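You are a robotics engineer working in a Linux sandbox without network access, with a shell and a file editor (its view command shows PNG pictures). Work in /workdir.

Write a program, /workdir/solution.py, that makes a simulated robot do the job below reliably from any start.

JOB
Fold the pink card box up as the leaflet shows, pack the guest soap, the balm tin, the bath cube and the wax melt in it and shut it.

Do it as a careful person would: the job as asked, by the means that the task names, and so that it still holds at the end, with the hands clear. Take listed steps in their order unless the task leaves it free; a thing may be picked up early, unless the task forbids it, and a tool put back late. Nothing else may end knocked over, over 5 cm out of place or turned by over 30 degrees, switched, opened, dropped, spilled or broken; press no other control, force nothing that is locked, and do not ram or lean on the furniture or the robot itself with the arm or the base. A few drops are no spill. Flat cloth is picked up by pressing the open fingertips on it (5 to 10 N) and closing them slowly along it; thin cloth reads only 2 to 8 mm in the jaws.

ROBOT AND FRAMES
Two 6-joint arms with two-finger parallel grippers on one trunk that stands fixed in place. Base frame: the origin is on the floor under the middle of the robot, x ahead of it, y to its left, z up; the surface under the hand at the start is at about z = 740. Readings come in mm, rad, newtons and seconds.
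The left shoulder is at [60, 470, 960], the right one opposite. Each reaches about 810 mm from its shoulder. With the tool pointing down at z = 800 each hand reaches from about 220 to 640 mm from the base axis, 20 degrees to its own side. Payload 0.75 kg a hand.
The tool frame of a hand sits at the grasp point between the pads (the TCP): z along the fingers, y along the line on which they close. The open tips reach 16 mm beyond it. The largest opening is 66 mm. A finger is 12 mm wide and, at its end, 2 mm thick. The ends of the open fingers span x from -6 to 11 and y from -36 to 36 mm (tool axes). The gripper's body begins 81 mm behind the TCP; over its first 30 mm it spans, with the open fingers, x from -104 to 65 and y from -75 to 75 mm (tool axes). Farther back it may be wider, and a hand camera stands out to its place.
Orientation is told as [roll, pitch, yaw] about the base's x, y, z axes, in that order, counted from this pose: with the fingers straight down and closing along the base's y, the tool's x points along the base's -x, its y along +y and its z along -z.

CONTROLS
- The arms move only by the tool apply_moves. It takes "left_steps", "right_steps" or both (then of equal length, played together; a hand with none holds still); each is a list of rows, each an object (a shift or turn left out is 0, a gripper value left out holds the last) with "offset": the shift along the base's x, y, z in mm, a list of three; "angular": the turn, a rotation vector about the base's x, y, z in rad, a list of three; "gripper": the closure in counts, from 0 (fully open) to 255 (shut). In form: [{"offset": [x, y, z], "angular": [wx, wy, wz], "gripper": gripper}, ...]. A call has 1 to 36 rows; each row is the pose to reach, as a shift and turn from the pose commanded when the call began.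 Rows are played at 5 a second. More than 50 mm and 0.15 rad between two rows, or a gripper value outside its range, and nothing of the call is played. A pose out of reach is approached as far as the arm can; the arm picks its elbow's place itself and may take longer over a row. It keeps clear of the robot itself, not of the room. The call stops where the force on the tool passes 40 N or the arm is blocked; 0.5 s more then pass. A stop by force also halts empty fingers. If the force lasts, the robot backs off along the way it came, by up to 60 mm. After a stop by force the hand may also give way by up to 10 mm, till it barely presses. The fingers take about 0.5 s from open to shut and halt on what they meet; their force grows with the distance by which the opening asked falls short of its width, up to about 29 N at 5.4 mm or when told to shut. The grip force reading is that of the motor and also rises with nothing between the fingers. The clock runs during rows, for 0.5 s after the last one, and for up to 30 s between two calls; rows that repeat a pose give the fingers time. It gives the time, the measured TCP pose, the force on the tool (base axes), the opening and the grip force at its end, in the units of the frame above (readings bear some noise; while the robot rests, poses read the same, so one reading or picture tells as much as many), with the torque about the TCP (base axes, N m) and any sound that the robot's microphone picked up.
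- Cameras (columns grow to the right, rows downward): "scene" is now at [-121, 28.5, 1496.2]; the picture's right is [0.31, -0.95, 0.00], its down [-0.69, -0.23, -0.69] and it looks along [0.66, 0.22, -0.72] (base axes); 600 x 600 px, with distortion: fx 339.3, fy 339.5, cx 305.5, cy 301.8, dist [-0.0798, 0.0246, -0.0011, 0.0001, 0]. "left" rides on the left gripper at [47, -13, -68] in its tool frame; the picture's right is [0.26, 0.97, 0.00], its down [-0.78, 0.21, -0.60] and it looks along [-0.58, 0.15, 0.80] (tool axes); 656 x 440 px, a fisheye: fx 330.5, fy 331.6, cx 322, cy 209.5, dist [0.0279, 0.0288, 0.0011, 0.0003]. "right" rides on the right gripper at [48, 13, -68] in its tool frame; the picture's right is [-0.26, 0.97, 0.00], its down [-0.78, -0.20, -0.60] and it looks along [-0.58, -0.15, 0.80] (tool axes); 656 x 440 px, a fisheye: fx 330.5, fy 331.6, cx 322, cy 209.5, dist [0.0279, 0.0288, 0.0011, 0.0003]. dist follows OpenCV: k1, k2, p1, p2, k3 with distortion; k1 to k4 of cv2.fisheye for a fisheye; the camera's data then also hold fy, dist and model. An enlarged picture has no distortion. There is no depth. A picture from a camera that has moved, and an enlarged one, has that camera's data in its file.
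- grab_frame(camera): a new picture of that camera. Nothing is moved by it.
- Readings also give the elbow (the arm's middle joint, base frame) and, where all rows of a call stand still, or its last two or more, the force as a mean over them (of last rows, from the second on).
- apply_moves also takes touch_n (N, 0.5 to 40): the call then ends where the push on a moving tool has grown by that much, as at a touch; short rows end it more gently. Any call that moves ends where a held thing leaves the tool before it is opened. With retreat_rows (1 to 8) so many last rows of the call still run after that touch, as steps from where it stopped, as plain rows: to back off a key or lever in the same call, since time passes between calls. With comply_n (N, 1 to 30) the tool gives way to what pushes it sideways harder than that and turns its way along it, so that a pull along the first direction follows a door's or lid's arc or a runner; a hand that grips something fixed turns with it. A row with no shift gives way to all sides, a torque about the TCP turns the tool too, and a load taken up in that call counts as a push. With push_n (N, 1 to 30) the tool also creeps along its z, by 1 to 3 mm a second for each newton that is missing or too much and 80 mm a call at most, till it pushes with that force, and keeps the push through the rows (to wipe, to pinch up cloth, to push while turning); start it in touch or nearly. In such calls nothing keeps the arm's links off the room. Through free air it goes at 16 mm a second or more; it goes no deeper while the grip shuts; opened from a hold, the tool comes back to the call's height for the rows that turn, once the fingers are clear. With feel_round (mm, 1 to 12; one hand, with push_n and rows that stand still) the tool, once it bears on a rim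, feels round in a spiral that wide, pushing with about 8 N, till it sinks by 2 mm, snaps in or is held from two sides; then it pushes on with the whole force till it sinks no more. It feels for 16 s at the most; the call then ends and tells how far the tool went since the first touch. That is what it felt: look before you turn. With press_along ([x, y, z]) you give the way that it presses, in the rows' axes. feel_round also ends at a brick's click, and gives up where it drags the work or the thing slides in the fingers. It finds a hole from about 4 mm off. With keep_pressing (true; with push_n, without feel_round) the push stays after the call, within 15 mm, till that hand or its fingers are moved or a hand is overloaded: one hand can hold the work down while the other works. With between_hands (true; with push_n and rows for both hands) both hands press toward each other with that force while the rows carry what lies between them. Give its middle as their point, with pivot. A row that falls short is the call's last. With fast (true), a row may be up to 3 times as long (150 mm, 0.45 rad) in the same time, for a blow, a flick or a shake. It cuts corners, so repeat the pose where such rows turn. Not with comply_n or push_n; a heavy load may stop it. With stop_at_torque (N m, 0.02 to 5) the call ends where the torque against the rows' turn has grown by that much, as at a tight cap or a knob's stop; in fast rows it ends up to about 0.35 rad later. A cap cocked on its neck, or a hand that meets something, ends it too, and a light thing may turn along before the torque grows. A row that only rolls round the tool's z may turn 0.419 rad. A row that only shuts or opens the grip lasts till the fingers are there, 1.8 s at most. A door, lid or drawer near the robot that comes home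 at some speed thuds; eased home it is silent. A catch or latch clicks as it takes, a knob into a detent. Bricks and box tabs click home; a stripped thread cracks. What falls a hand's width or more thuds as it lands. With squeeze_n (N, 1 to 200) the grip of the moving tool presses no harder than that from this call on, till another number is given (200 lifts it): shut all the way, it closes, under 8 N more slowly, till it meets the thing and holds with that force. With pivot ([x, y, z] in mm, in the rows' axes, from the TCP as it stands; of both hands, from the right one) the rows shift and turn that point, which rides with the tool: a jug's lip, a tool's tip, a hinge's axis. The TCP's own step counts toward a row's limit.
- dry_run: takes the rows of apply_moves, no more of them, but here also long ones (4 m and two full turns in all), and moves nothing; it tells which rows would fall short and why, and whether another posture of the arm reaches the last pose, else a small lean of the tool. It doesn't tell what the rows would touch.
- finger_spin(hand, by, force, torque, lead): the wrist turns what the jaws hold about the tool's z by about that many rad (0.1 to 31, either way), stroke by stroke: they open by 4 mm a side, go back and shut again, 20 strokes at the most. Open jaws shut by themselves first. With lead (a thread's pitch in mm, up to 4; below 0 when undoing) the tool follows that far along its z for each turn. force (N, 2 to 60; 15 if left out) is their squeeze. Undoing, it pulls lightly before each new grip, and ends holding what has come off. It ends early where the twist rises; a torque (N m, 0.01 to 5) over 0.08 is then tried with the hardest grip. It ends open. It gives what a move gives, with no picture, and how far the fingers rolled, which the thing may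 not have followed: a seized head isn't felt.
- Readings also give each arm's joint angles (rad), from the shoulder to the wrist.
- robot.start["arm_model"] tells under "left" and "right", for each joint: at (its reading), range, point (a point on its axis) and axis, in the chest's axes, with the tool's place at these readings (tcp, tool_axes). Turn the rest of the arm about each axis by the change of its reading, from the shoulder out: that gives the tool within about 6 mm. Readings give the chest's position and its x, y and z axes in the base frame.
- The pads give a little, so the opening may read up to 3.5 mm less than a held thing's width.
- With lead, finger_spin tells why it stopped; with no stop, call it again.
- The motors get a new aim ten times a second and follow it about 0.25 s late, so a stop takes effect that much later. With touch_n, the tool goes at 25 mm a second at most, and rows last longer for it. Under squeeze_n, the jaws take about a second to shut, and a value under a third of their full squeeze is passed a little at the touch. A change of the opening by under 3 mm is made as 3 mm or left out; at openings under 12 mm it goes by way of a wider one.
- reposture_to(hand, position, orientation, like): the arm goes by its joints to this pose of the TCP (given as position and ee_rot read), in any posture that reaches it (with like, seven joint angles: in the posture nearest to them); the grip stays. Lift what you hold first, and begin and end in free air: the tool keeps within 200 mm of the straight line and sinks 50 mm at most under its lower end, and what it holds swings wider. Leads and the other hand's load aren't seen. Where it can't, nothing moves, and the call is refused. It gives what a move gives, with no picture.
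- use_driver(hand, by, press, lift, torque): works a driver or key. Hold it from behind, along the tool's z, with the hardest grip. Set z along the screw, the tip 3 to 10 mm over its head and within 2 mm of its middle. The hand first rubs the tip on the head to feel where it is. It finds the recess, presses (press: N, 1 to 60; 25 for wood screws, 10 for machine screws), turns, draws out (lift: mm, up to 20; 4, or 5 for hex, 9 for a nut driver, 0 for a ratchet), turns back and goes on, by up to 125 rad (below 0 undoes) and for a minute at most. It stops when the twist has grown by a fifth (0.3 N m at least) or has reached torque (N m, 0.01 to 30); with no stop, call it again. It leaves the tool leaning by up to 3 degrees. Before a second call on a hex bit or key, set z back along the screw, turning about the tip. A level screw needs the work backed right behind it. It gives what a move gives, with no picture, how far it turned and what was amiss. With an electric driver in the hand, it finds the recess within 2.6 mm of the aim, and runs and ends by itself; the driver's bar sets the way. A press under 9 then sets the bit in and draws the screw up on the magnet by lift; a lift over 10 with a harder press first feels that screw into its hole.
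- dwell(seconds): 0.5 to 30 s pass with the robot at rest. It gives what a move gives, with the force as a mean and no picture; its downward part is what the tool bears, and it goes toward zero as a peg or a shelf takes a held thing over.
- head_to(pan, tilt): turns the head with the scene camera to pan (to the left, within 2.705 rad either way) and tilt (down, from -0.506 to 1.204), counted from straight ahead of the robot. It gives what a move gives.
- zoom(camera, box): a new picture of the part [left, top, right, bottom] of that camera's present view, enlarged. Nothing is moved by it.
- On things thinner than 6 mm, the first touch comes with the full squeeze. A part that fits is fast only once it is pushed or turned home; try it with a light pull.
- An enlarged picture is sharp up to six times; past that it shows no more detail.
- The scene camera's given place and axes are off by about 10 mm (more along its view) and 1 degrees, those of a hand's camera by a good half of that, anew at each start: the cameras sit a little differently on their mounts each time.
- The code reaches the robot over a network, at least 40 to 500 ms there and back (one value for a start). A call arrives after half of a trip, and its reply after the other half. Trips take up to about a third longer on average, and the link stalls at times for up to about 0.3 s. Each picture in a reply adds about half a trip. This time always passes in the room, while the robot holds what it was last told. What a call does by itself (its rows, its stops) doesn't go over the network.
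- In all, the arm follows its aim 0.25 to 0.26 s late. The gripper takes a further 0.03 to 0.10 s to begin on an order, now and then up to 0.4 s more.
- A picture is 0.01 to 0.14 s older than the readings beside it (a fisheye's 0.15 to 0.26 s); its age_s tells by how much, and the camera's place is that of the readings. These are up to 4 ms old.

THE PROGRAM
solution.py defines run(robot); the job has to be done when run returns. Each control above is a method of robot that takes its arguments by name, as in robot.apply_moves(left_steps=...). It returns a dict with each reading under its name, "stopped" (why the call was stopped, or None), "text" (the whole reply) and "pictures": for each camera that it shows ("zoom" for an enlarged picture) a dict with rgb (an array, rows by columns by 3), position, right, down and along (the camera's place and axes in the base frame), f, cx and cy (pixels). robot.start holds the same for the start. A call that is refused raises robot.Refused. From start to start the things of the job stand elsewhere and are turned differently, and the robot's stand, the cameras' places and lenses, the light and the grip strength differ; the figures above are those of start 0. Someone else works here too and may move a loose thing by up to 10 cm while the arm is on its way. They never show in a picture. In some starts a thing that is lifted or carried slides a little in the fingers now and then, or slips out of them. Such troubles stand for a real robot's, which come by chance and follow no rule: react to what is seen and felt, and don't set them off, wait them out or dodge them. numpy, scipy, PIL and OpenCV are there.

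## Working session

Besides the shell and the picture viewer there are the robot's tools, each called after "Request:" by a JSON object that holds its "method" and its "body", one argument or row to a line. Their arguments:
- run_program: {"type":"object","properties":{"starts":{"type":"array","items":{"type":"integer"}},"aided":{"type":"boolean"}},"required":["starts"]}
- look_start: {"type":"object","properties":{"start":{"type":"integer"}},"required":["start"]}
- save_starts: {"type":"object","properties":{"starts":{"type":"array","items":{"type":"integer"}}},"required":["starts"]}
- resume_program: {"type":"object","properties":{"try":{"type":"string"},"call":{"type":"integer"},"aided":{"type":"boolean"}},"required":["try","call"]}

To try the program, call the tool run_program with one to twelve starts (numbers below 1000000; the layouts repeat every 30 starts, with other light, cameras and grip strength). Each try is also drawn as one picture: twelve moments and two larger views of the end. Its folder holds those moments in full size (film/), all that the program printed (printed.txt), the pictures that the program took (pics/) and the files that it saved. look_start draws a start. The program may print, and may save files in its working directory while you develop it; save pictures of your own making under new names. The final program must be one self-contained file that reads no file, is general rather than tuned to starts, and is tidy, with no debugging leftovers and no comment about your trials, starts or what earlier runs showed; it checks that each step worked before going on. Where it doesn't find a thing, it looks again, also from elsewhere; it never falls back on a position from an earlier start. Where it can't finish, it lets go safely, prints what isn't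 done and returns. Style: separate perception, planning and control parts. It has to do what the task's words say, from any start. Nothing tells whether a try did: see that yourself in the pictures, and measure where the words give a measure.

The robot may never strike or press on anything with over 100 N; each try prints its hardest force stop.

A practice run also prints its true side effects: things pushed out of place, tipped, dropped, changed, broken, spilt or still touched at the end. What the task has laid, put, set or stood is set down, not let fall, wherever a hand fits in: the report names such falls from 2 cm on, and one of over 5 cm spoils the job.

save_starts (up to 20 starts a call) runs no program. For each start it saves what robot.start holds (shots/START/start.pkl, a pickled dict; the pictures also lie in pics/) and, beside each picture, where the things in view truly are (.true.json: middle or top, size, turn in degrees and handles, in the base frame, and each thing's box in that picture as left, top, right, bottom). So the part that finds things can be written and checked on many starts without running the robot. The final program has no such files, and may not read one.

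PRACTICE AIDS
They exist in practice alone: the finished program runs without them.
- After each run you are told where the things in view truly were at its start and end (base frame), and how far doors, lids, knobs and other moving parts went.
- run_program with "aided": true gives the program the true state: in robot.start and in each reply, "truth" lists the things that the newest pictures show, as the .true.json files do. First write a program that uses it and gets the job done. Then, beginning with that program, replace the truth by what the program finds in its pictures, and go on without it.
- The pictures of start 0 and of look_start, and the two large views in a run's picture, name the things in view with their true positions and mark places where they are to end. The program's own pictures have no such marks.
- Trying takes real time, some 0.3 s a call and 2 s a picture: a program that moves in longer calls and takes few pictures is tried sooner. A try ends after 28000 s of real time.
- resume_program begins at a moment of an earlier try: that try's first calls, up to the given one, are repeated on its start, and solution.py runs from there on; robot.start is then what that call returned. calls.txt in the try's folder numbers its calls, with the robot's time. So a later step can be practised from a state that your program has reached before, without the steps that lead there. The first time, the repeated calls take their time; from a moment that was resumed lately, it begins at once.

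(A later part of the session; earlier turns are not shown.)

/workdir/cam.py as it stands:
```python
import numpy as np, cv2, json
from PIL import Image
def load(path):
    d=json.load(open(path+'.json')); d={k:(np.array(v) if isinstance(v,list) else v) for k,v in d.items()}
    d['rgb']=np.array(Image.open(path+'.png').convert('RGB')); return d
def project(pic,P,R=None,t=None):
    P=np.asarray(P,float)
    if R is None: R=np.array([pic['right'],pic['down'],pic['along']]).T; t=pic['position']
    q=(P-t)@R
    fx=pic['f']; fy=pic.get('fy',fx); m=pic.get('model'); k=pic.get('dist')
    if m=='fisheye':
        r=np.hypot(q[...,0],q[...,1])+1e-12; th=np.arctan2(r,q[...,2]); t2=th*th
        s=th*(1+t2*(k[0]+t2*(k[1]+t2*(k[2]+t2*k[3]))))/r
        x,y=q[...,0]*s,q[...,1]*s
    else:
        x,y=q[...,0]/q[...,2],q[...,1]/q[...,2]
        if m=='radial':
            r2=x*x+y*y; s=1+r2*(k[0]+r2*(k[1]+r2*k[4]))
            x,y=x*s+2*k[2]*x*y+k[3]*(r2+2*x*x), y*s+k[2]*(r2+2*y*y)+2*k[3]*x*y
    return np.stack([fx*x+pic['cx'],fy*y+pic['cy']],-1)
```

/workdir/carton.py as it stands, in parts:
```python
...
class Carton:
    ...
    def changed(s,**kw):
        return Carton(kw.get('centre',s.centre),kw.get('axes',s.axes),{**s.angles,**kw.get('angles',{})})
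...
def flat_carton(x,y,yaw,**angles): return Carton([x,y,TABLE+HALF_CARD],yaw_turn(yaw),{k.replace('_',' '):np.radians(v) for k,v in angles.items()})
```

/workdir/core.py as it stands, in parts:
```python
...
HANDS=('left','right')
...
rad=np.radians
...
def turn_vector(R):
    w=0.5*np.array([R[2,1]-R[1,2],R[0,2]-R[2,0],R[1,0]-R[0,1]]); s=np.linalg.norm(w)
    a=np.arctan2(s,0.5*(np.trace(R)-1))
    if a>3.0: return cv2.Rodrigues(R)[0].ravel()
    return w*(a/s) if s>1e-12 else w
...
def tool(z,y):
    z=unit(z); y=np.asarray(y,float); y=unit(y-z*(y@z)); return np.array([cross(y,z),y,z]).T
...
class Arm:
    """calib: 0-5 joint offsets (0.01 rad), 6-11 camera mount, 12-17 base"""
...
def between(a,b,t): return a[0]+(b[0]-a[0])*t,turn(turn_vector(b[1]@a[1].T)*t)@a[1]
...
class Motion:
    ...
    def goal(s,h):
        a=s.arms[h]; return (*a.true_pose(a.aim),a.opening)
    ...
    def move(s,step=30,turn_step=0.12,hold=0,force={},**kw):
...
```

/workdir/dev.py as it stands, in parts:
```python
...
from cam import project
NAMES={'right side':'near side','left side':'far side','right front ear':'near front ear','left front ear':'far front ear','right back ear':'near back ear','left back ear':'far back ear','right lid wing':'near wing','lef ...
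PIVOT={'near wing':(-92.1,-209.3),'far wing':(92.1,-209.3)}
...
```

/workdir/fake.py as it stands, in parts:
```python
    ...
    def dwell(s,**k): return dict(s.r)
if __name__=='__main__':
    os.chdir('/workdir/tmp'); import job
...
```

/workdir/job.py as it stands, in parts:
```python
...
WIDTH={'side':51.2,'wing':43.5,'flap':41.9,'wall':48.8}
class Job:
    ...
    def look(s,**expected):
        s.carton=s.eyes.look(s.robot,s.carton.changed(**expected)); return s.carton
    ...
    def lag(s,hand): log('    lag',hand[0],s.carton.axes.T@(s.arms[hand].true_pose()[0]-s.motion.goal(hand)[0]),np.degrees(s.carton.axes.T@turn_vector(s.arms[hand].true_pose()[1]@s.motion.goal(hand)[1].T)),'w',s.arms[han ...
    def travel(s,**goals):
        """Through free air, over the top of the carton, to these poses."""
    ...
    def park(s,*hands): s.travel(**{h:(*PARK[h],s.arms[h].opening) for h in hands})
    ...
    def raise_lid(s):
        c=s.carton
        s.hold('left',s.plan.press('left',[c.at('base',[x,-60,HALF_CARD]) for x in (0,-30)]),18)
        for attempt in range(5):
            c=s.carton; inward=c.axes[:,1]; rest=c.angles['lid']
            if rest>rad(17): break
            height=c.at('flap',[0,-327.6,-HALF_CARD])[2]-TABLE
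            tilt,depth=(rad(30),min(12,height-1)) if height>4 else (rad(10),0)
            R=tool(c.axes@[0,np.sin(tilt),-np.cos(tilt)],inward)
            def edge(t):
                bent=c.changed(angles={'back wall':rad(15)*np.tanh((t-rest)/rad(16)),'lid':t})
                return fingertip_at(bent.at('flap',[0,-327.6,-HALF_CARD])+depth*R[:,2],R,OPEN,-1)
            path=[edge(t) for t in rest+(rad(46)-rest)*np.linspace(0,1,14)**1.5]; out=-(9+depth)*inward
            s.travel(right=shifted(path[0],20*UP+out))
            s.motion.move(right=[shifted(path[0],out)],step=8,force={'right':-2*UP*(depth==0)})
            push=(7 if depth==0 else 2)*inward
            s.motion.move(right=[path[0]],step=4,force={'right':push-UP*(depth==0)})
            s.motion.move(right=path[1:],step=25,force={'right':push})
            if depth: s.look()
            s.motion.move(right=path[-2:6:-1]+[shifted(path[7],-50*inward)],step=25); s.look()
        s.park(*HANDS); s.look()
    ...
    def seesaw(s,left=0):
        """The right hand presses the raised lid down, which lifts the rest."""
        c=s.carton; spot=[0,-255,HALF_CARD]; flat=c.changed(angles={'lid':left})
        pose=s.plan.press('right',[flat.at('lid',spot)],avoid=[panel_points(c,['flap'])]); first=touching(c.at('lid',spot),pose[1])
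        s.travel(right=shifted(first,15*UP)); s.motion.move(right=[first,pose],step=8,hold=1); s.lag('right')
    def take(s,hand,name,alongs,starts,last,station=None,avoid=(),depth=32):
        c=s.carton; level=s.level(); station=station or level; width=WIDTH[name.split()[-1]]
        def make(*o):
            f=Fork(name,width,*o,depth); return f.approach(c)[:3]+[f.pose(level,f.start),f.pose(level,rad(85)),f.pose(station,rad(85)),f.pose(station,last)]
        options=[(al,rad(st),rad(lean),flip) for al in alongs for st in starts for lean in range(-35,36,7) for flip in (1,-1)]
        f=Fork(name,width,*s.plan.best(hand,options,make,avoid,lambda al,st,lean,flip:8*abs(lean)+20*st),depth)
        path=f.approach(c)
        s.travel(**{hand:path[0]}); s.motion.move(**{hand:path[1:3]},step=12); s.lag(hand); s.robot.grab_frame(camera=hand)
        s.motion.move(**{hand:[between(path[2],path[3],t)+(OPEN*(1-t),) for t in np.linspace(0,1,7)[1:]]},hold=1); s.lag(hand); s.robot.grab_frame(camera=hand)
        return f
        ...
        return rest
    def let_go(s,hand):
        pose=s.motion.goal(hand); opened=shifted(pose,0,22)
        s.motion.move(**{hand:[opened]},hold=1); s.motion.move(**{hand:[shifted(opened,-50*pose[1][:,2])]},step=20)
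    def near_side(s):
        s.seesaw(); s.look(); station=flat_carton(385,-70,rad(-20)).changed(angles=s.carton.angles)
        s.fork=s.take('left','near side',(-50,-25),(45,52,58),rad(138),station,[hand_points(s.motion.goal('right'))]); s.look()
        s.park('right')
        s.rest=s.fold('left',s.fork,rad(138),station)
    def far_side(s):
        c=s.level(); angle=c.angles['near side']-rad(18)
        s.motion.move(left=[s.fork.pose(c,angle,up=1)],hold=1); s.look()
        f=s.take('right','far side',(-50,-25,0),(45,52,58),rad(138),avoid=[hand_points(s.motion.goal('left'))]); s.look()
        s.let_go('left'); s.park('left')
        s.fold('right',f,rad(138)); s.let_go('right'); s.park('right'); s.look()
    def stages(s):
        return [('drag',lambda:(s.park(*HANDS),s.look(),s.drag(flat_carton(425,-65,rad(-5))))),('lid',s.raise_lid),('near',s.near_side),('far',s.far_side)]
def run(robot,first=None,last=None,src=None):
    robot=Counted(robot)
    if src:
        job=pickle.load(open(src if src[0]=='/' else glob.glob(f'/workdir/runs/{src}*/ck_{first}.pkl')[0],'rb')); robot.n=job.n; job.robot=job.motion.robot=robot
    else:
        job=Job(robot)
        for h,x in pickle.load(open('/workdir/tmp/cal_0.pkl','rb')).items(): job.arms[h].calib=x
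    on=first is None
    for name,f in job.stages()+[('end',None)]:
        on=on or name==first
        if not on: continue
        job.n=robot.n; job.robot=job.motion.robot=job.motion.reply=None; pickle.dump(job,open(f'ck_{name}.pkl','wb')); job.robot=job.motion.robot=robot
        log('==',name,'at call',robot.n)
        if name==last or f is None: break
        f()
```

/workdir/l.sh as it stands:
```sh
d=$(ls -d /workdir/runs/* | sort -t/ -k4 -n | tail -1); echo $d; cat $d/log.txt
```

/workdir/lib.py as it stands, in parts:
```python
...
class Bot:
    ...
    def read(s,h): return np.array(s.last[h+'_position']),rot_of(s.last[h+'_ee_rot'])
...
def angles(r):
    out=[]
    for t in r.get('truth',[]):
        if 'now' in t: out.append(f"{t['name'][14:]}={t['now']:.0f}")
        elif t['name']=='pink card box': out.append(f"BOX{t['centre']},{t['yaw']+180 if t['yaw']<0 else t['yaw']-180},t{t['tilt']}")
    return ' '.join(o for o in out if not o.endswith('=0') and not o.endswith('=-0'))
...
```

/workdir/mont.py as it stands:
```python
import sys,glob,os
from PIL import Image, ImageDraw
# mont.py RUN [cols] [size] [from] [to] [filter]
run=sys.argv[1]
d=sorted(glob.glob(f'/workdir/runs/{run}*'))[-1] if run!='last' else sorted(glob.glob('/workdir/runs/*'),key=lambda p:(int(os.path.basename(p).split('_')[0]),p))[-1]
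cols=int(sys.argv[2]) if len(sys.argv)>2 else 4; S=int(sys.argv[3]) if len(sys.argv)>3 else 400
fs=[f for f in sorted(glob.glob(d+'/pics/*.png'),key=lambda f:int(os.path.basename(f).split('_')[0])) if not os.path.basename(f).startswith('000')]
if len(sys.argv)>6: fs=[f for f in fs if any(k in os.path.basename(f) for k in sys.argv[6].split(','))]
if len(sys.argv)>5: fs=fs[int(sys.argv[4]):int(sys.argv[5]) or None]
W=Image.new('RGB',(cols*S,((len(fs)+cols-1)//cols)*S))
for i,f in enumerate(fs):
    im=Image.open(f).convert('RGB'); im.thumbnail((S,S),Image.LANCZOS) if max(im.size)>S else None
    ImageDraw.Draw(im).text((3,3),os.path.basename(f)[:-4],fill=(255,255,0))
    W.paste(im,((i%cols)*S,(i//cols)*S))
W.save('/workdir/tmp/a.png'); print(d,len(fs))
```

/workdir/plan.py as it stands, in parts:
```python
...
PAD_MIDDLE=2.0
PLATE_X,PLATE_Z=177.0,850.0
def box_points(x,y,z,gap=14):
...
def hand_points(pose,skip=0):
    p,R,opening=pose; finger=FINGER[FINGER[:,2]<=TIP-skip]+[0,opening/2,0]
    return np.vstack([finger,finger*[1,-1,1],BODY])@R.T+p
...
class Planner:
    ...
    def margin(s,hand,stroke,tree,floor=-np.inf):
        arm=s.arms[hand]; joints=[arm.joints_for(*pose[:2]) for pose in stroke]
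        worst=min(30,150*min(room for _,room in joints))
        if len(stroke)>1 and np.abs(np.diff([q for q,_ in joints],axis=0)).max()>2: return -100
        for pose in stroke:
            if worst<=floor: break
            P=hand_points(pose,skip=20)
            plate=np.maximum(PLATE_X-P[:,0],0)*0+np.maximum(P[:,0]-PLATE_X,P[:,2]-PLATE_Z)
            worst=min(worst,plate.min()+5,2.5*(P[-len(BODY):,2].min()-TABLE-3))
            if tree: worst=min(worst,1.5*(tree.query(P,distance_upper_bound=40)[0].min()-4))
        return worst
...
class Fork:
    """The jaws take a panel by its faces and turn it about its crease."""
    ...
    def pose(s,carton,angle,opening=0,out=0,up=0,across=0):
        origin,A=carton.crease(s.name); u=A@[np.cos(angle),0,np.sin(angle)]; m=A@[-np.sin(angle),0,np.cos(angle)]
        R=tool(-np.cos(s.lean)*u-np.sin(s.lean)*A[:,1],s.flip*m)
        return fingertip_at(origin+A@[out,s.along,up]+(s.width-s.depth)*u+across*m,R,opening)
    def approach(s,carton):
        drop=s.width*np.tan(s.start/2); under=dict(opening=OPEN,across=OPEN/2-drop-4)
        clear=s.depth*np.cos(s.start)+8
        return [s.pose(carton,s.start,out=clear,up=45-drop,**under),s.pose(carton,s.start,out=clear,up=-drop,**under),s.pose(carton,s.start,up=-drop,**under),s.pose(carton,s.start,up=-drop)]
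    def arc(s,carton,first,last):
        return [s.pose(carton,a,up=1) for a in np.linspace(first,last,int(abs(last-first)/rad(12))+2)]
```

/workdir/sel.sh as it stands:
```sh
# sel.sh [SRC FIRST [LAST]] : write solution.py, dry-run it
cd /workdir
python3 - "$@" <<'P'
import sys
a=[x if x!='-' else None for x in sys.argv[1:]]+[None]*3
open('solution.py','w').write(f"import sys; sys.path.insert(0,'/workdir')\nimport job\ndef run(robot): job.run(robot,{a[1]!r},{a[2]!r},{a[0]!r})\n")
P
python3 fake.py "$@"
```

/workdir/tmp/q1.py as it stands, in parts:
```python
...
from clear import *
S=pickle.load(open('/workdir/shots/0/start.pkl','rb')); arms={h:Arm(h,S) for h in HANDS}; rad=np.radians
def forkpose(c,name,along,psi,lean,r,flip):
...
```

```bash
cd /workdir; cat > tmp/q2.py <<'E'
import sys,pickle; sys.path.insert(0,'/workdir')
from dev import *
import core,plan; plan.log=lambda *a:None
S=pickle.load(open('/workdir/shots/0/start.pkl','rb')); arms={h:Arm(h,S) for h in HANDS}; P=Planner(arms)
def best(hand,name,w,c,st,last,alongs,starts=(45,52,58),lift=0):
    lifted=c.changed(centre=c.centre+[0,0,lift])
    def make(*o):
        f=Fork(name,w,*o); return f.approach(lifted)[:3]+[f.pose(c,f.start),f.pose(c,rad(80)),f.pose(st,rad(80)),f.pose(st,rad(110)),f.pose(st,rad(last))]
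    options=[(al,rad(s0),rad(lean),flip) for al in alongs for s0 in starts for lean in range(-35,36,7) for flip in (1,-1)]
    o=P.best(hand,options,make); return f"{P.margin(hand,make(*o),None):.0f}[{o[0]},{np.degrees(o[1]):.0f},{np.degrees(o[2]):.0f},{o[3]}]"
if __name__=='__main__':
  for c in((425,-65,-5),(425,-65,-15),(440,-65,0)):
    print(c)
    for x in(330,360,390):
        print('  ',x,*[f"{th}:"+best('left','near side',51.2,flat_carton(c[0],c[1],rad(c[2])),flat_carton(x,-60,rad(th)),138,(-60,),lift=32) for th in(-20,-10,0,10)])
E
python3 tmp/q2.py
```

```text
(425, -65, -5)
   330 -20:2[-60,58,-21,1] -10:-9[-60,52,-7,1] 0:-6[-60,58,0,1] 10:-6[-60,58,0,1]
   360 -20:-13[-60,52,-21,1] -10:2[-60,58,-21,1] 0:-4[-60,58,-14,1] 10:-6[-60,58,0,1]
   390 -20:-40[-60,52,-21,1] -10:-7[-60,52,-21,1] 0:2[-60,58,-21,1] 10:2[-60,58,-21,1]
(425, -65, -15)
   330 -20:-8[-60,52,-14,1] -10:-9[-60,45,-7,1] 0:-6[-60,45,0,1] 10:-6[-60,45,0,1]
   360 -20:-11[-60,52,-35,-1] -10:-4[-60,52,-14,1] 0:-4[-60,52,-14,1] 10:-6[-60,45,0,1]
   390 -20:-11[-60,52,-35,-1] -10:-11[-60,52,-35,-1] 0:-2[-60,52,-14,1] 10:10[-60,52,-14,1]
(440, -65, 0)
   330 -20:2[-60,58,-21,1] -10:-9[-60,45,-7,1] 0:-6[-60,45,0,1] 10:-6[-60,45,0,1]
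   360 -20:-13[-60,45,-21,1] -10:9[-60,58,-21,1] 0:-4[-60,52,-14,1] 10:-6[-60,45,0,1]
   390 -20:-40[-60,45,-21,1] -10:-7[-60,45,-21,1] 0:9[-60,58,-21,1] 10:8[-60,58,-14,1]
```

```bash
cd /workdir; cat > tmp/q3.py <<'E'
from q2 import *
for c in((425,-65,-5),(425,-65,5),(440,-65,0)):
    print(c,'right')
    for x in(360,390,420):
        print('  ',x,*[f"{th}:"+best('right','near side',51.2,flat_carton(c[0],c[1],rad(c[2])),flat_carton(x,-65,rad(th)),138,(0,50),lift=32) for th in(-20,-10,0,10)])
for last in(100,120):
  print('left',last,*[f"{x},{th}:"+best('left','near side',51.2,flat_carton(430,-65,rad(-8)),flat_carton(x,-65,rad(th)),last,(-60,),lift=32) for x,th in((430,-8),(380,-10),(380,-20))])
E
cd tmp; python3 q3.py; cd ..; cat > solution.py <<'E'
import sys; sys.path.insert(0,'/workdir')
from dev import *
def run(robot):
    m=Motion(robot); a=m.arms['right']
    def ok(p,R):
        r=robot.dry_run(right_steps=[{'offset':(p-a.sent[0]).tolist(),'angular':turn_vector(R@a.sent[1].T).tolist()}]); return r['text']
    m.go(right=(np.array([380,-80,800.]),tool([0,0,-1],[-1,0,0]),66))
    first=True
    for name,R in(('rail0',tool([0,0,-1],[-1,0,0])),('rail30',tool([.5,0,-.866],[-1,0,0])),('rail45',tool([1,0,-1],[-1,0,0])),('cam',tool([0,0,-1],[0,1,0]))):
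        for z in(720,745,770,800):
            lo,hi=150,380
            for _ in range(7):
                x=(lo+hi)/2; t=ok(np.array([x,-80,z]),R)
                bad='short' in t or 'body' in t or 'out of reach' in t
                if first: log(bad,x,t[:400])
                if bad: lo=x
                else: hi=x
            first=False
            P=hand_points((np.array([hi,-80,z]),R,66)); k=P[P[:,2]<870]; k=k[np.argsort(k[:,0])[:1]]
            log(name,z,round(hi),k,[round(np.r_[P[(P[:,2]>zz-20)&(P[:,2]<=zz),0],999].min()) for zz in(800,820,840,860,880)])
E
```

```text
(425, -65, -5) right
   360 -20:-3[50,58,-28,-1] -10:-4[50,58,-28,-1] 0:-6[0,58,-7,-1] 10:-6[0,58,7,-1]
   390 -20:-6[0,58,-7,-1] -10:-6[0,58,-7,-1] 0:-6[0,58,7,-1] 10:-6[0,58,7,-1]
   420 -20:-6[0,58,7,-1] -10:-6[0,58,7,-1] 0:-6[0,58,7,-1] 10:-7[0,58,14,-1]
(425, -65, 5) right
   360 -20:-1[50,58,-28,-1] -10:-4[50,58,-28,-1] 0:-4[50,58,0,-1] 10:-1[50,58,14,-1]
   390 -20:-1[50,58,14,-1] -10:-1[50,58,14,-1] 0:-1[50,58,14,-1] 10:-1[50,58,14,-1]
   420 -20:-1[50,58,14,-1] -10:-1[50,58,14,-1] 0:-1[50,58,14,-1] 10:-1[50,58,14,-1]
(440, -65, 0) right
   360 -20:5[0,58,-7,-1] -10:-2[0,52,-7,-1] 0:-4[0,52,0,-1] 10:7[50,58,14,-1]
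   390 -20:9[0,58,0,-1] -10:9[0,58,0,-1] 0:9[50,58,0,-1] 10:9[50,58,0,-1]
   420 -20:9[50,58,0,-1] -10:9[50,58,0,-1] 0:9[50,58,0,-1] 10:9[0,58,21,-1]
left 100 430,-8:10[-60,58,-21,1] 380,-10:10[-60,58,-21,1] 380,-20:10[-60,58,-21,1]
left 120 430,-8:10[-60,58,-21,1] 380,-10:10[-60,58,-21,1] 380,-20:10[-60,58,-21,1]
```

Request:
{"method": "run_program", "body": {
  "starts": [0],
  "aided": true
}}

```text
start 0: the program ran to its end; ended at 29 s after 113 calls; force stops 0; side effects: none; picture: runs/030_start0/film.png
truly, at the start (base frame, mm): pink card box middle [493.0, -20.0, 741.0], turned -171.0 degrees; guest soap middle [393.0, 302.0, 757.0], turned -89.0 degrees; pink card box inside top [493.0, -22.0, 743.0], turned -171.0 degrees; balm tin middle [460.0, 276.0, 755.0], turned -93.0 degrees; bath cube middle [528.0, 303.0, 758.0], turned -100.0 degrees; wax melt middle [594.0, 279.0, 755.0], turned -87.0 degrees; pink card box right side middle [372.0, -40.0, 741.0], turned to 0.0 degrees (shut 90.0, open 0.0); pink card box right front ear middle [355.0, 67.0, 741.0], turned to -0.0 degrees (shut 90.0, open 0.0); pink card box right back ear middle [390.0, -145.0, 741.0], turned to 0.0 degrees (shut 90.0, open 0.0); pink card box front wall middle [476.0, 86.0, 741.0], turned to -0.0 degrees (shut 90.0, open 0.0); pink card box back wall middle [510.0, -126.0, 741.0], turned to -0.0 degrees (shut 90.0, open 0.0); pink card box wall top middle [471.0, 114.0, 741.0], turned to -0.0 degrees (shut 90.0, open 0.0); treat tray middle [492.0, 281.0, 745.0], turned -93.0 degrees; pink card box inner wall middle [467.0, 142.0, 741.0], turned to -0.0 degrees (shut 90.0, open 0.0); pink card box right lid wing middle [417.0, -248.0, 741.0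], turned to 0.0 degrees (shut 90.0, open 0.0); pink card box lid middle [527.0, -227.0, 741.0], turned to 0.0 degrees (shut 90.0, open 0.0)
truly, at the end (base frame, mm): pink card box middle [493.0, -20.0, 741.0], turned -171.0 degrees; guest soap middle [393.0, 302.0, 757.0], turned -89.0 degrees; pink card box inside top [493.0, -22.0, 743.0], turned -171.0 degrees; balm tin middle [460.0, 276.0, 755.0], turned -93.0 degrees; bath cube middle [528.0, 303.0, 758.0], turned -100.0 degrees; wax melt middle [594.0, 279.0, 755.0], turned -87.0 degrees; pink card box right side middle [372.0, -40.0, 741.0], turned to 0.0 degrees (shut 90.0, open 0.0); pink card box right back ear middle [390.0, -145.0, 741.0], turned to 0.0 degrees (shut 90.0, open 0.0); pink card box back wall middle [510.0, -126.0, 741.0], turned to -0.0 degrees (shut 90.0, open 0.0); pink card box right front ear middle [355.0, 67.0, 741.0], turned to -0.0 degrees (shut 90.0, open 0.0); pink card box right lid wing middle [417.0, -248.0, 741.0], turned to 0.0 degrees (shut 90.0, open 0.0); pink card box front wall middle [476.0, 86.0, 741.0], turned to -0.0 degrees (shut 90.0, open 0.0); pink card box lid middle [527.0, -227.0, 741.0], turned to 0.0 degrees (shut 90.0, open 0.0); pink card box wall top middle [471.0, 114.0, 741.0], turned to -0.0 degrees (shut 90.0, open 0.0); pink card box inner wall middle [467.0, 142.0, 741.0], turned to -0.0 degrees (shut 90.0, open 0.0); pink card box left side middle [614.0, 0.0, 741.0], turned to 0.0 degrees (shut 90.0, open 0.0)
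truly, parts that move: pink card box right side turns from 90 (shut) to 0 (open) degrees: 0 at the start, 0 to 0 on the way, 0 at the end; pink card box right front ear turns from 90 (shut) to 0 (open) degrees: -0 at the start, -0 to -0 on the way, -0 at the end; pink card box right back ear turns from 90 (shut) to 0 (open) degrees: 0 at the start, 0 to 0 on the way, 0 at the end; pink card box front wall turns from 90 (shut) to 0 (open) degrees: -0 at the start, -0 to -0 on the way, -0 at the end; pink card box back wall turns from 90 (shut) to 0 (open) degrees: -0 at the start, -0 to -0 on the way, -0 at the end; pink card box wall top turns from 90 (shut) to 0 (open) degrees: -0 at the start, -0 to -0 on the way, -0 at the end; pink card box inner wall turns from 90 (shut) to 0 (open) degrees: -0 at the start, -0 to -0 on the way, -0 at the end; pink card box right lid wing turns from 90 (shut) to 0 (open) degrees: 0 at the start, 0 to 0 on the way, 0 at the end
```

```bash
cd /workdir; sh l.sh
```

```text
/workdir/runs/030_start0
False 265.0 every row is in reach
True 207.5 right hand would fall short: row 1 (row 1: the arm would meet the robot's body; short by 53.0 mm and 0.0 rad; no clear posture reaches the last pose from here)
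True 236.25 right hand would fall short: row 1 (row 1: the arm would meet the robot's body; short by 22.0 mm and 0.0 rad; no clear posture reaches the last pose from here; it does with the tool turned by [0.0, 0.262, 0.0] rad about the base axes)
True 250.625 right hand would fall short: row 1 (row 1: the arm would meet the robot's body; short by 5.0 mm and 0.0 rad; no clear posture reaches the last pose from here; it does with the tool turned by [-0.192, 0.192, 0.0] rad about the base axes)
False 257.8125 every row is in reach
False 254.21875 every row is in reach
False 252.421875 every row is in reach
rail0 720 252 [[175.4 -89.5 809.5]] [175, 175, 175, 227, 216]
rail0 745 252 [[ 175.4 -100.   834.5]] [193, 192, 175, 175, 227]
rail0 770 238 [[161.  -89.5 847. ]] [188, 179, 178, 161, 161]
rail0 800 234 [[174.5 -50.  865. ]] [196, 187, 181, 174, 157]
rail30 720 288 [[ 161.3 -105.   868. ]] [193, 206, 179, 167, 156]
rail30 745 292 [[ 174.3 -100.   794.8]] [174, 185, 210, 188, 177]
rail30 770 292 [[174.3 -89.5 819.8]] [187, 174, 185, 215, 188]
rail30 800 283 [[165.3 -79.  849.8]] [227, 203, 172, 165, 188]
rail45 720 335 [[ 157.6 -105.   846.6]] [207, 191, 166, 158, 175]
rail45 745 321 [[ 151.5 -105.   863.3]] [212, 216, 176, 160, 143]
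rail45 770 301 [[ 156.5 -105.   863.6]] [174, 193, 197, 165, 148]
rail45 800 299 [[ 172.6 -100.   817.7]] [190, 173, 182, 200, 171]
cam 720 243 [[178.4 -65.  804.7]] [178, 178, 223, 231, 218]
cam 745 243 [[178.4 -65.  805. ]] [217, 178, 178, 178, 231]
cam 770 208 [[142.5 -85.  842.3]] [188, 181, 142, 142, 142]
cam 800 199 [[133.5 -65.  860. ]] [189, 182, 177, 134, 134]
```

```bash
cd /workdir; python3 - <<'E'
s=open('plan.py').read()
s=s.replace("PLATE_X,PLATE_Z=177.0,850.0","PLATE_X,PLATE_Z=176.0,843.0").replace("np.maximum(PLATE_X-P[:,0],0)*0+","")
open('plan.py','w').write(s)
s=open('job.py').read()
s=s.replace("(rad(46)-rest)","(rad(54)-rest)")
a=s.index("    def take("); b=s.index("    def let_go")
s=s[:a]+'''    def take(s,hand,name,alongs,starts,last,stations=None,avoid=(),depth=32):
        c=s.carton; level=s.level(); stations=[st.changed(angles=c.angles) for st in stations or [level]]; width=WIDTH[name.split()[-1]]
        def make(i,*o):
            f=Fork(name,width,*o,depth); return [f.pose(stations[i],last),f.pose(stations[i],rad(110)),f.pose(stations[i],rad(80)),f.pose(level,rad(80)),f.pose(level,f.start)]+f.approach(c)[:3]
        options=[(i,al,rad(st),rad(lean),flip) for i in range(len(stations)) for al in alongs for st in starts for lean in range(-35,36,7) for flip in (1,-1)]
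        i,*option=s.plan.best(hand,options,make,avoid,lambda i,al,st,lean,flip:i+8*abs(lean)+20*st)
        f=Fork(name,width,*option,depth); f.station=stations[i]; f.last=last
        path=f.approach(c)
        s.travel(**{hand:path[0]}); s.motion.move(**{hand:path[1:3]},step=12); s.lag(hand); s.robot.grab_frame(camera=hand)
        s.motion.move(**{hand:[between(path[2],path[3],t)+(OPEN*(1-t),) for t in np.linspace(0,1,7)[1:]]},hold=1); s.lag(hand); s.robot.grab_frame(camera=hand)
        return f
    def fold(s,hand,f):
        level=s.level(); station=f.station; rest=0.6*(f.last-rad(20))
        s.motion.move(**{hand:f.arc(level,f.start,rad(80))+f.arc(station,rad(80),f.last)},step=15,hold=1); s.lag(hand)
        s.carton=station; s.look()
        s.motion.move(**{hand:f.arc(station,f.last,rest)},step=20); s.look(angles={f.name:rest})
'''+s[b:]
a=s.index("    def near_side("); b=s.index("    def stages")
s=s[:a]+'''    def near_side(s):
        s.seesaw(); s.look(); stations=[flat_carton(x,-60,rad(yaw)) for x,yaw in ((390,0),(360,-10),(390,10))]
        s.fork=s.take('left','near side',(-60,-40),(45,52,58),rad(136),stations,[hand_points(s.motion.goal('right'))]); s.look()
        s.park('right')
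        s.fold('left',s.fork)
    def far_side(s):
        c=flat_carton(385,-70,rad(-20)); angle=s.carton.angles['near side']
        s.motion.move(left=[s.fork.pose(c,angle,up=3),s.fork.pose(c,angle-rad(18),up=1)],step=15,hold=1); s.look(centre=c.centre,axes=c.axes)
        f=s.take('right','far side',(-50,-25,0),(45,52,58),rad(138),avoid=[hand_points(s.motion.goal('left'))]); s.look()
        s.let_go('left'); s.park('left')
        s.fold('right',f); s.let_go('right'); s.park('right'); s.look()
'''+s[b:]
s=s.replace("flat_carton(425,-65,rad(-5))","flat_carton(432,-60,rad(-5))")
open('job.py','w').write(s)
E
sh sel.sh 029 near
```

```text
== near at call 66
  plan right [0.0, 0.0, -1.57, 3.14] margin 2
  plan left [0.0, -60.0, 1.01, -0.37, 1.0] margin 8
  !! room left 0.1 [ 63.1  36.5 102.3 -48.   15.    5.9]
== far at call 83
  !! room left 0.1 [ 64.9  34.4 103.8 -21.2  15.1 -19.3]
  !! room left 0.06 [ 61.9  33.7 105.   -2.3  13.1 -46.1]
  !! room left 0.07 [ 58.9  33.3 105.6  19.2  13.7 -75.6]
  !! room left -0.08 [ 60.8  32.9 109.6  -4.9   5.  -52.2]
fake doneTraceback (most recent call last):
  File "/workdir/fake.py", line 31, in <module>
    try: job.run(f,a[1],a[2],a[0])
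         ~~~~~~~^^^^^^^^^^^^^^^^^^
  File "/workdir/job.py", line 115, in run
    f()
    ~^^
  File "/workdir/job.py", line 95, in far_side
    s.motion.move(left=[s.fork.pose(c,angle,up=3),s.fork.pose(c,angle-rad(18),up=1)],step=15,hold=1); s.look(centre=c.centre,axes=c.axes)
    ~~~~~~~~~~~~~^^^^^^^^^^^^^^^^^^^^^^^^^^^^^^^^^^^^^^^^^^^^^^^^^^^^^^^^^^^^^^^^^^^^^^^^^^^^^^^^^^^
  File "/workdir/core.py", line 124, in move
    track[h]+=[(s.joints(h,between(prev[h],W[h],j/k)),prev[h][2]+(W[h][2]-prev[h][2])*j/k) for j in range(1,k+1)]; prev[h]=W[h]
                ~~~~~~~~^^^^^^^^^^^^^^^^^^^^^^^^^^^^^
  File "/workdir/core.py", line 106, in joints
    if room<0: raise Unreachable(h)
               ^^^^^^^^^^^^^^^^^^^^
core.Unreachable: left
```

```bash
cd /workdir; python3 - <<'E'
s=open('plan.py').read()
s=s.replace("    def arc(s,carton,first,last):","""    def straddle(s,carton):
        return [s.pose(carton,s.start,30,*((s.depth+14)*np.array([np.cos(s.start),np.sin(s.start)]))),s.pose(carton,s.start,30),s.pose(carton,s.start)]
    def arc(s,carton,first,last):""")
open('plan.py','w').write(s)
s=open('job.py').read()
s=s.replace("    def fold(s,hand,f):","""    def pinch(s,hand,name,alongs,then,avoid=(),depth=30):
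        c=s.carton; make=lambda al,lean,flip:Fork(name,WIDTH[name.split()[-1]],al,c.angles[name],lean,flip,depth)
        options=[(al,rad(lean),flip) for al in alongs for lean in range(-35,36,7) for flip in (1,-1)]
        f=make(*s.plan.best(hand,options,lambda *o:make(*o).straddle(c)[:2]+then(make(*o)),avoid,lambda al,lean,flip:8*abs(lean)))
        path=f.straddle(c)
        s.travel(**{hand:path[0]}); s.motion.move(**{hand:path[1:2]},step=15); s.motion.move(**{hand:path[2:]},hold=1)
        return f
    def fold(s,hand,f):""")
s=s.replace("""        s.fold('left',s.fork)
""","""        s.fold('left',s.fork); s.let_go('left'); s.park('left'); s.look()
""")
s=s.replace("""        s.motion.move(left=[s.fork.pose(c,angle,up=3),s.fork.pose(c,angle-rad(18),up=1)],step=15,hold=1); s.look(centre=c.centre,axes=c.axes)
""","""        lift=lambda f:[f.pose(c,angle,up=3),f.pose(c,angle-rad(18),up=1)]
        s.motion.move(left=lift(s.pinch('left','near side',(-40,-15),lift)),step=15,hold=1); s.look(centre=c.centre,axes=c.axes)
""")
open('job.py','w').write(s)
E
sh sel.sh 029 near
```

```text
== near at call 66
  plan right [0.0, 0.0, -1.57, 3.14] margin 2
  plan left [0.0, -60.0, 1.01, -0.37, 1.0] margin 8
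  !! room left 0.1 [ 63.1  36.5 102.3 -48.   15.    5.9]
== far at call 88
  plan left [-40.0, -0.24, 1.0] margin -0
  plan right [0.0, -50.0, 1.01, -0.24, 1.0] margin 18
== end at call 114
fake done
```

Request:
{"method": "resume_program", "body": {
  "try": "029_start0",
  "call": 66,
  "aided": true
}}

```text
start 0: the program ran to its end; ended at 211 s after 48 calls; force stops 0; side effects: none; picture: runs/031_start0/film.png
truly, at the start (base frame, mm): pink card box middle [493.0, -20.0, 741.0], turned -171.0 degrees; guest soap middle [393.0, 302.0, 757.0], turned -89.0 degrees; pink card box inside top [493.0, -22.0, 743.0], turned -171.0 degrees; balm tin middle [460.0, 276.0, 755.0], turned -93.0 degrees; bath cube middle [528.0, 303.0, 758.0], turned -100.0 degrees; wax melt middle [594.0, 279.0, 755.0], turned -87.0 degrees; pink card box right side middle [372.0, -40.0, 741.0], turned to 0.0 degrees (shut 90.0, open 0.0); pink card box right front ear middle [355.0, 67.0, 741.0], turned to -0.0 degrees (shut 90.0, open 0.0); pink card box right back ear middle [390.0, -145.0, 741.0], turned to 0.0 degrees (shut 90.0, open 0.0); pink card box front wall middle [476.0, 86.0, 741.0], turned to -0.0 degrees (shut 90.0, open 0.0); pink card box back wall middle [510.0, -126.0, 741.0], turned to -0.0 degrees (shut 90.0, open 0.0); pink card box wall top middle [471.0, 114.0, 741.0], turned to -0.0 degrees (shut 90.0, open 0.0); treat tray middle [492.0, 281.0, 745.0], turned -93.0 degrees; pink card box inner wall middle [467.0, 142.0, 741.0], turned to -0.0 degrees (shut 90.0, open 0.0); pink card box right lid wing middle [417.0, -248.0, 741.0], turned to 0.0 degrees (shut 90.0, open 0.0); pink card box lid middle [527.0, -227.0, 741.0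], turned to 0.0 degrees (shut 90.0, open 0.0)
truly, at the end (base frame, mm): pink card box middle [361.0, -59.0, 742.0], turned 159.0 degrees; guest soap middle [393.0, 302.0, 757.0], turned -89.0 degrees; pink card box inside top [360.0, -60.0, 743.0], turned 159.0 degrees; balm tin middle [460.0, 276.0, 755.0], turned -93.0 degrees; bath cube middle [528.0, 303.0, 758.0], turned -100.0 degrees; wax melt middle [594.0, 279.0, 755.0], turned -87.0 degrees; pink card box lid flap middle [252.0, -343.0, 770.0], turned to 1.2 degrees (shut 90.0, open 0.0); pink card box left lid wing middle [390.0, -296.0, 755.0], turned to 1.3 degrees (shut 90.0, open 0.0); treat tray middle [492.0, 281.0, 745.0], turned -93.0 degrees; pink card box lid middle [286.0, -253.0, 754.0], turned to 9.3 degrees (shut 90.0, open 0.0); pink card box right front ear middle [300.0, 80.0, 765.0], turned to 0.2 degrees (shut 90.0, open 0.0); pink card box inner wall middle [420.0, 95.0, 742.0], turned to 0.0 degrees (shut 90.0, open 0.0); pink card box left back ear middle [437.0, -202.0, 742.0], turned to 1.2 degrees (shut 90.0, open 0.0); pink card box right lid wing middle [181.0, -216.0, 754.0], turned to -1.4 degrees (shut 90.0, open 0.0); pink card box wall top middle [410.0, 68.0, 742.0], turned to 0.0 degrees (shut 90.0, open 0.0); pink card box back wall middle [323.0, -159.0, 742.0], turned to -0.0 degrees (shut 90.0, open 0.0)
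truly, parts that move: pink card box right side turns from 90 (shut) to 0 (open) degrees: 0 at the start, 0 to 129 on the way, 67.5 at the end; pink card box right front ear turns from 90 (shut) to 0 (open) degrees: -0 at the start, -0 to 2.3 on the way, 0.2 at the end; pink card box right back ear turns from 90 (shut) to 0 (open) degrees: 0 at the start, 0 to 0.1 on the way, 0.1 at the end; pink card box front wall turns from 90 (shut) to 0 (open) degrees: -0 at the start, -0.4 to 0.7 on the way, -0 at the end; pink card box back wall turns from 90 (shut) to 0 (open) degrees: -0 at the start, -2.4 to 15 on the way, -0 at the end; pink card box wall top turns from 90 (shut) to 0 (open) degrees: -0 at the start, -0 to -0 on the way, 0 at the end; pink card box inner wall turns from 90 (shut) to 0 (open) degrees: -0 at the start, -0 to -0 on the way, 0 at the end; pink card box right lid wing turns from 90 (shut) to 0 (open) degrees: 0 at the start, -1.4 to 0.3 on the way, -1.4 at the end
```

```bash
cd /workdir; sh l.sh; python3 mont.py last 5 320
```

```text
/workdir/runs/031_start0
== near at call 66
  plan right [0.0, 0.0, -1.57, 3.14] margin 2
    lag r [0.5 0.1 0.1] [-0.  -0.1  0.2] w 0.0
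    70 (433,-58,21) th-3.4 tilt(0,9) bw=-1 lid=11 flap=1
  plan left [0.0, -60.0, 1.01, -0.37, 1.0] margin 7
    lag l [ 0.4  1.6 -0.4] [-0.1  0.4  0.4] w 65.6
    lag l [ 2.6  1.2 -0.2] [-0.3  0.2  0.5] w 4.0
    77 (438,-59,3) th-4.2 tilt(0,0) bw=-2 lid=3 flap=1 ns=51 nfe=2
  !! room left 0.09 [ 62.4  37.  101.3 -44.9  14.6   1.5]
    lag l [ 1.8 -0.5  2.5] [-0.2 -0.  -0.1] w 3.6
    81 (394,-59,0) th0.7 tilt(0,0) lid=11 flap=1 fs=1 ns=129
    83 (393,-56,0) th1.6 tilt(0,0) lid=11 flap=1 fs=1 ns=70
    88 (393,-56,0) th1.5 tilt(0,0) lid=9 flap=1 fs=1 ns=70
== far at call 88
  plan left [-40.0, -0.24, 1.0] margin -0
    94 (390,-68,0) th-18.8 tilt(0,0) lid=9 flap=1 fs=1 ns=52
  plan right [0.0, -50.0, 1.01, -0.37, 1.0] margin 12
    lag r [23.5  2.1 29.3] [ 3.  -2.2 -1.7] w 64.8
    lag r [32.2 -9.8 15.4] [ 1.7 -2.2 -2.9] w 0.0
    101 (383,-72,0) th-20.8 tilt(0,0) lid=9 flap=1 fbe=2 ns=52
  text: left hand out of reach, approached as far as the arm can: row 1 (row 1: the arm would meet the robot's body; short by 7.0 mm and 0.0 rad)
  !! STOPPED None
  !! room right 0.09 [ 40.8  33.6 104.9 -17.9  13.8 -15.8]
  !! room right 0.07 [ 43.4  33.6 107.5 -50.3  12.7  16.2]
    lag r [ 0.7 -0.8 -0.6] [-0.3 -0.   0.1] w 0.0
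    107 (361,-59,0) th-20.9 tilt(0,0) lid=9 flap=1 fbe=1 fw=1 ns=68
  !! room right 0.08 [ 43.7  33.6 107.8 -54.9  12.9  20.7]
  !! room right 0.08 [ 41.2  33.6 105.4 -22.9  13.3 -10.8]
    109 (361,-59,0) th-20.9 tilt(0,0) lid=9 flap=1 fbe=1 fw=1 ns=68
    114 (361,-59,0) th-21.0 tilt(0,0) lid=9 flap=1 fbe=1 fw=1 ns=68 nw=-1
== end at call 114
/workdir/runs/031_start0 15
```

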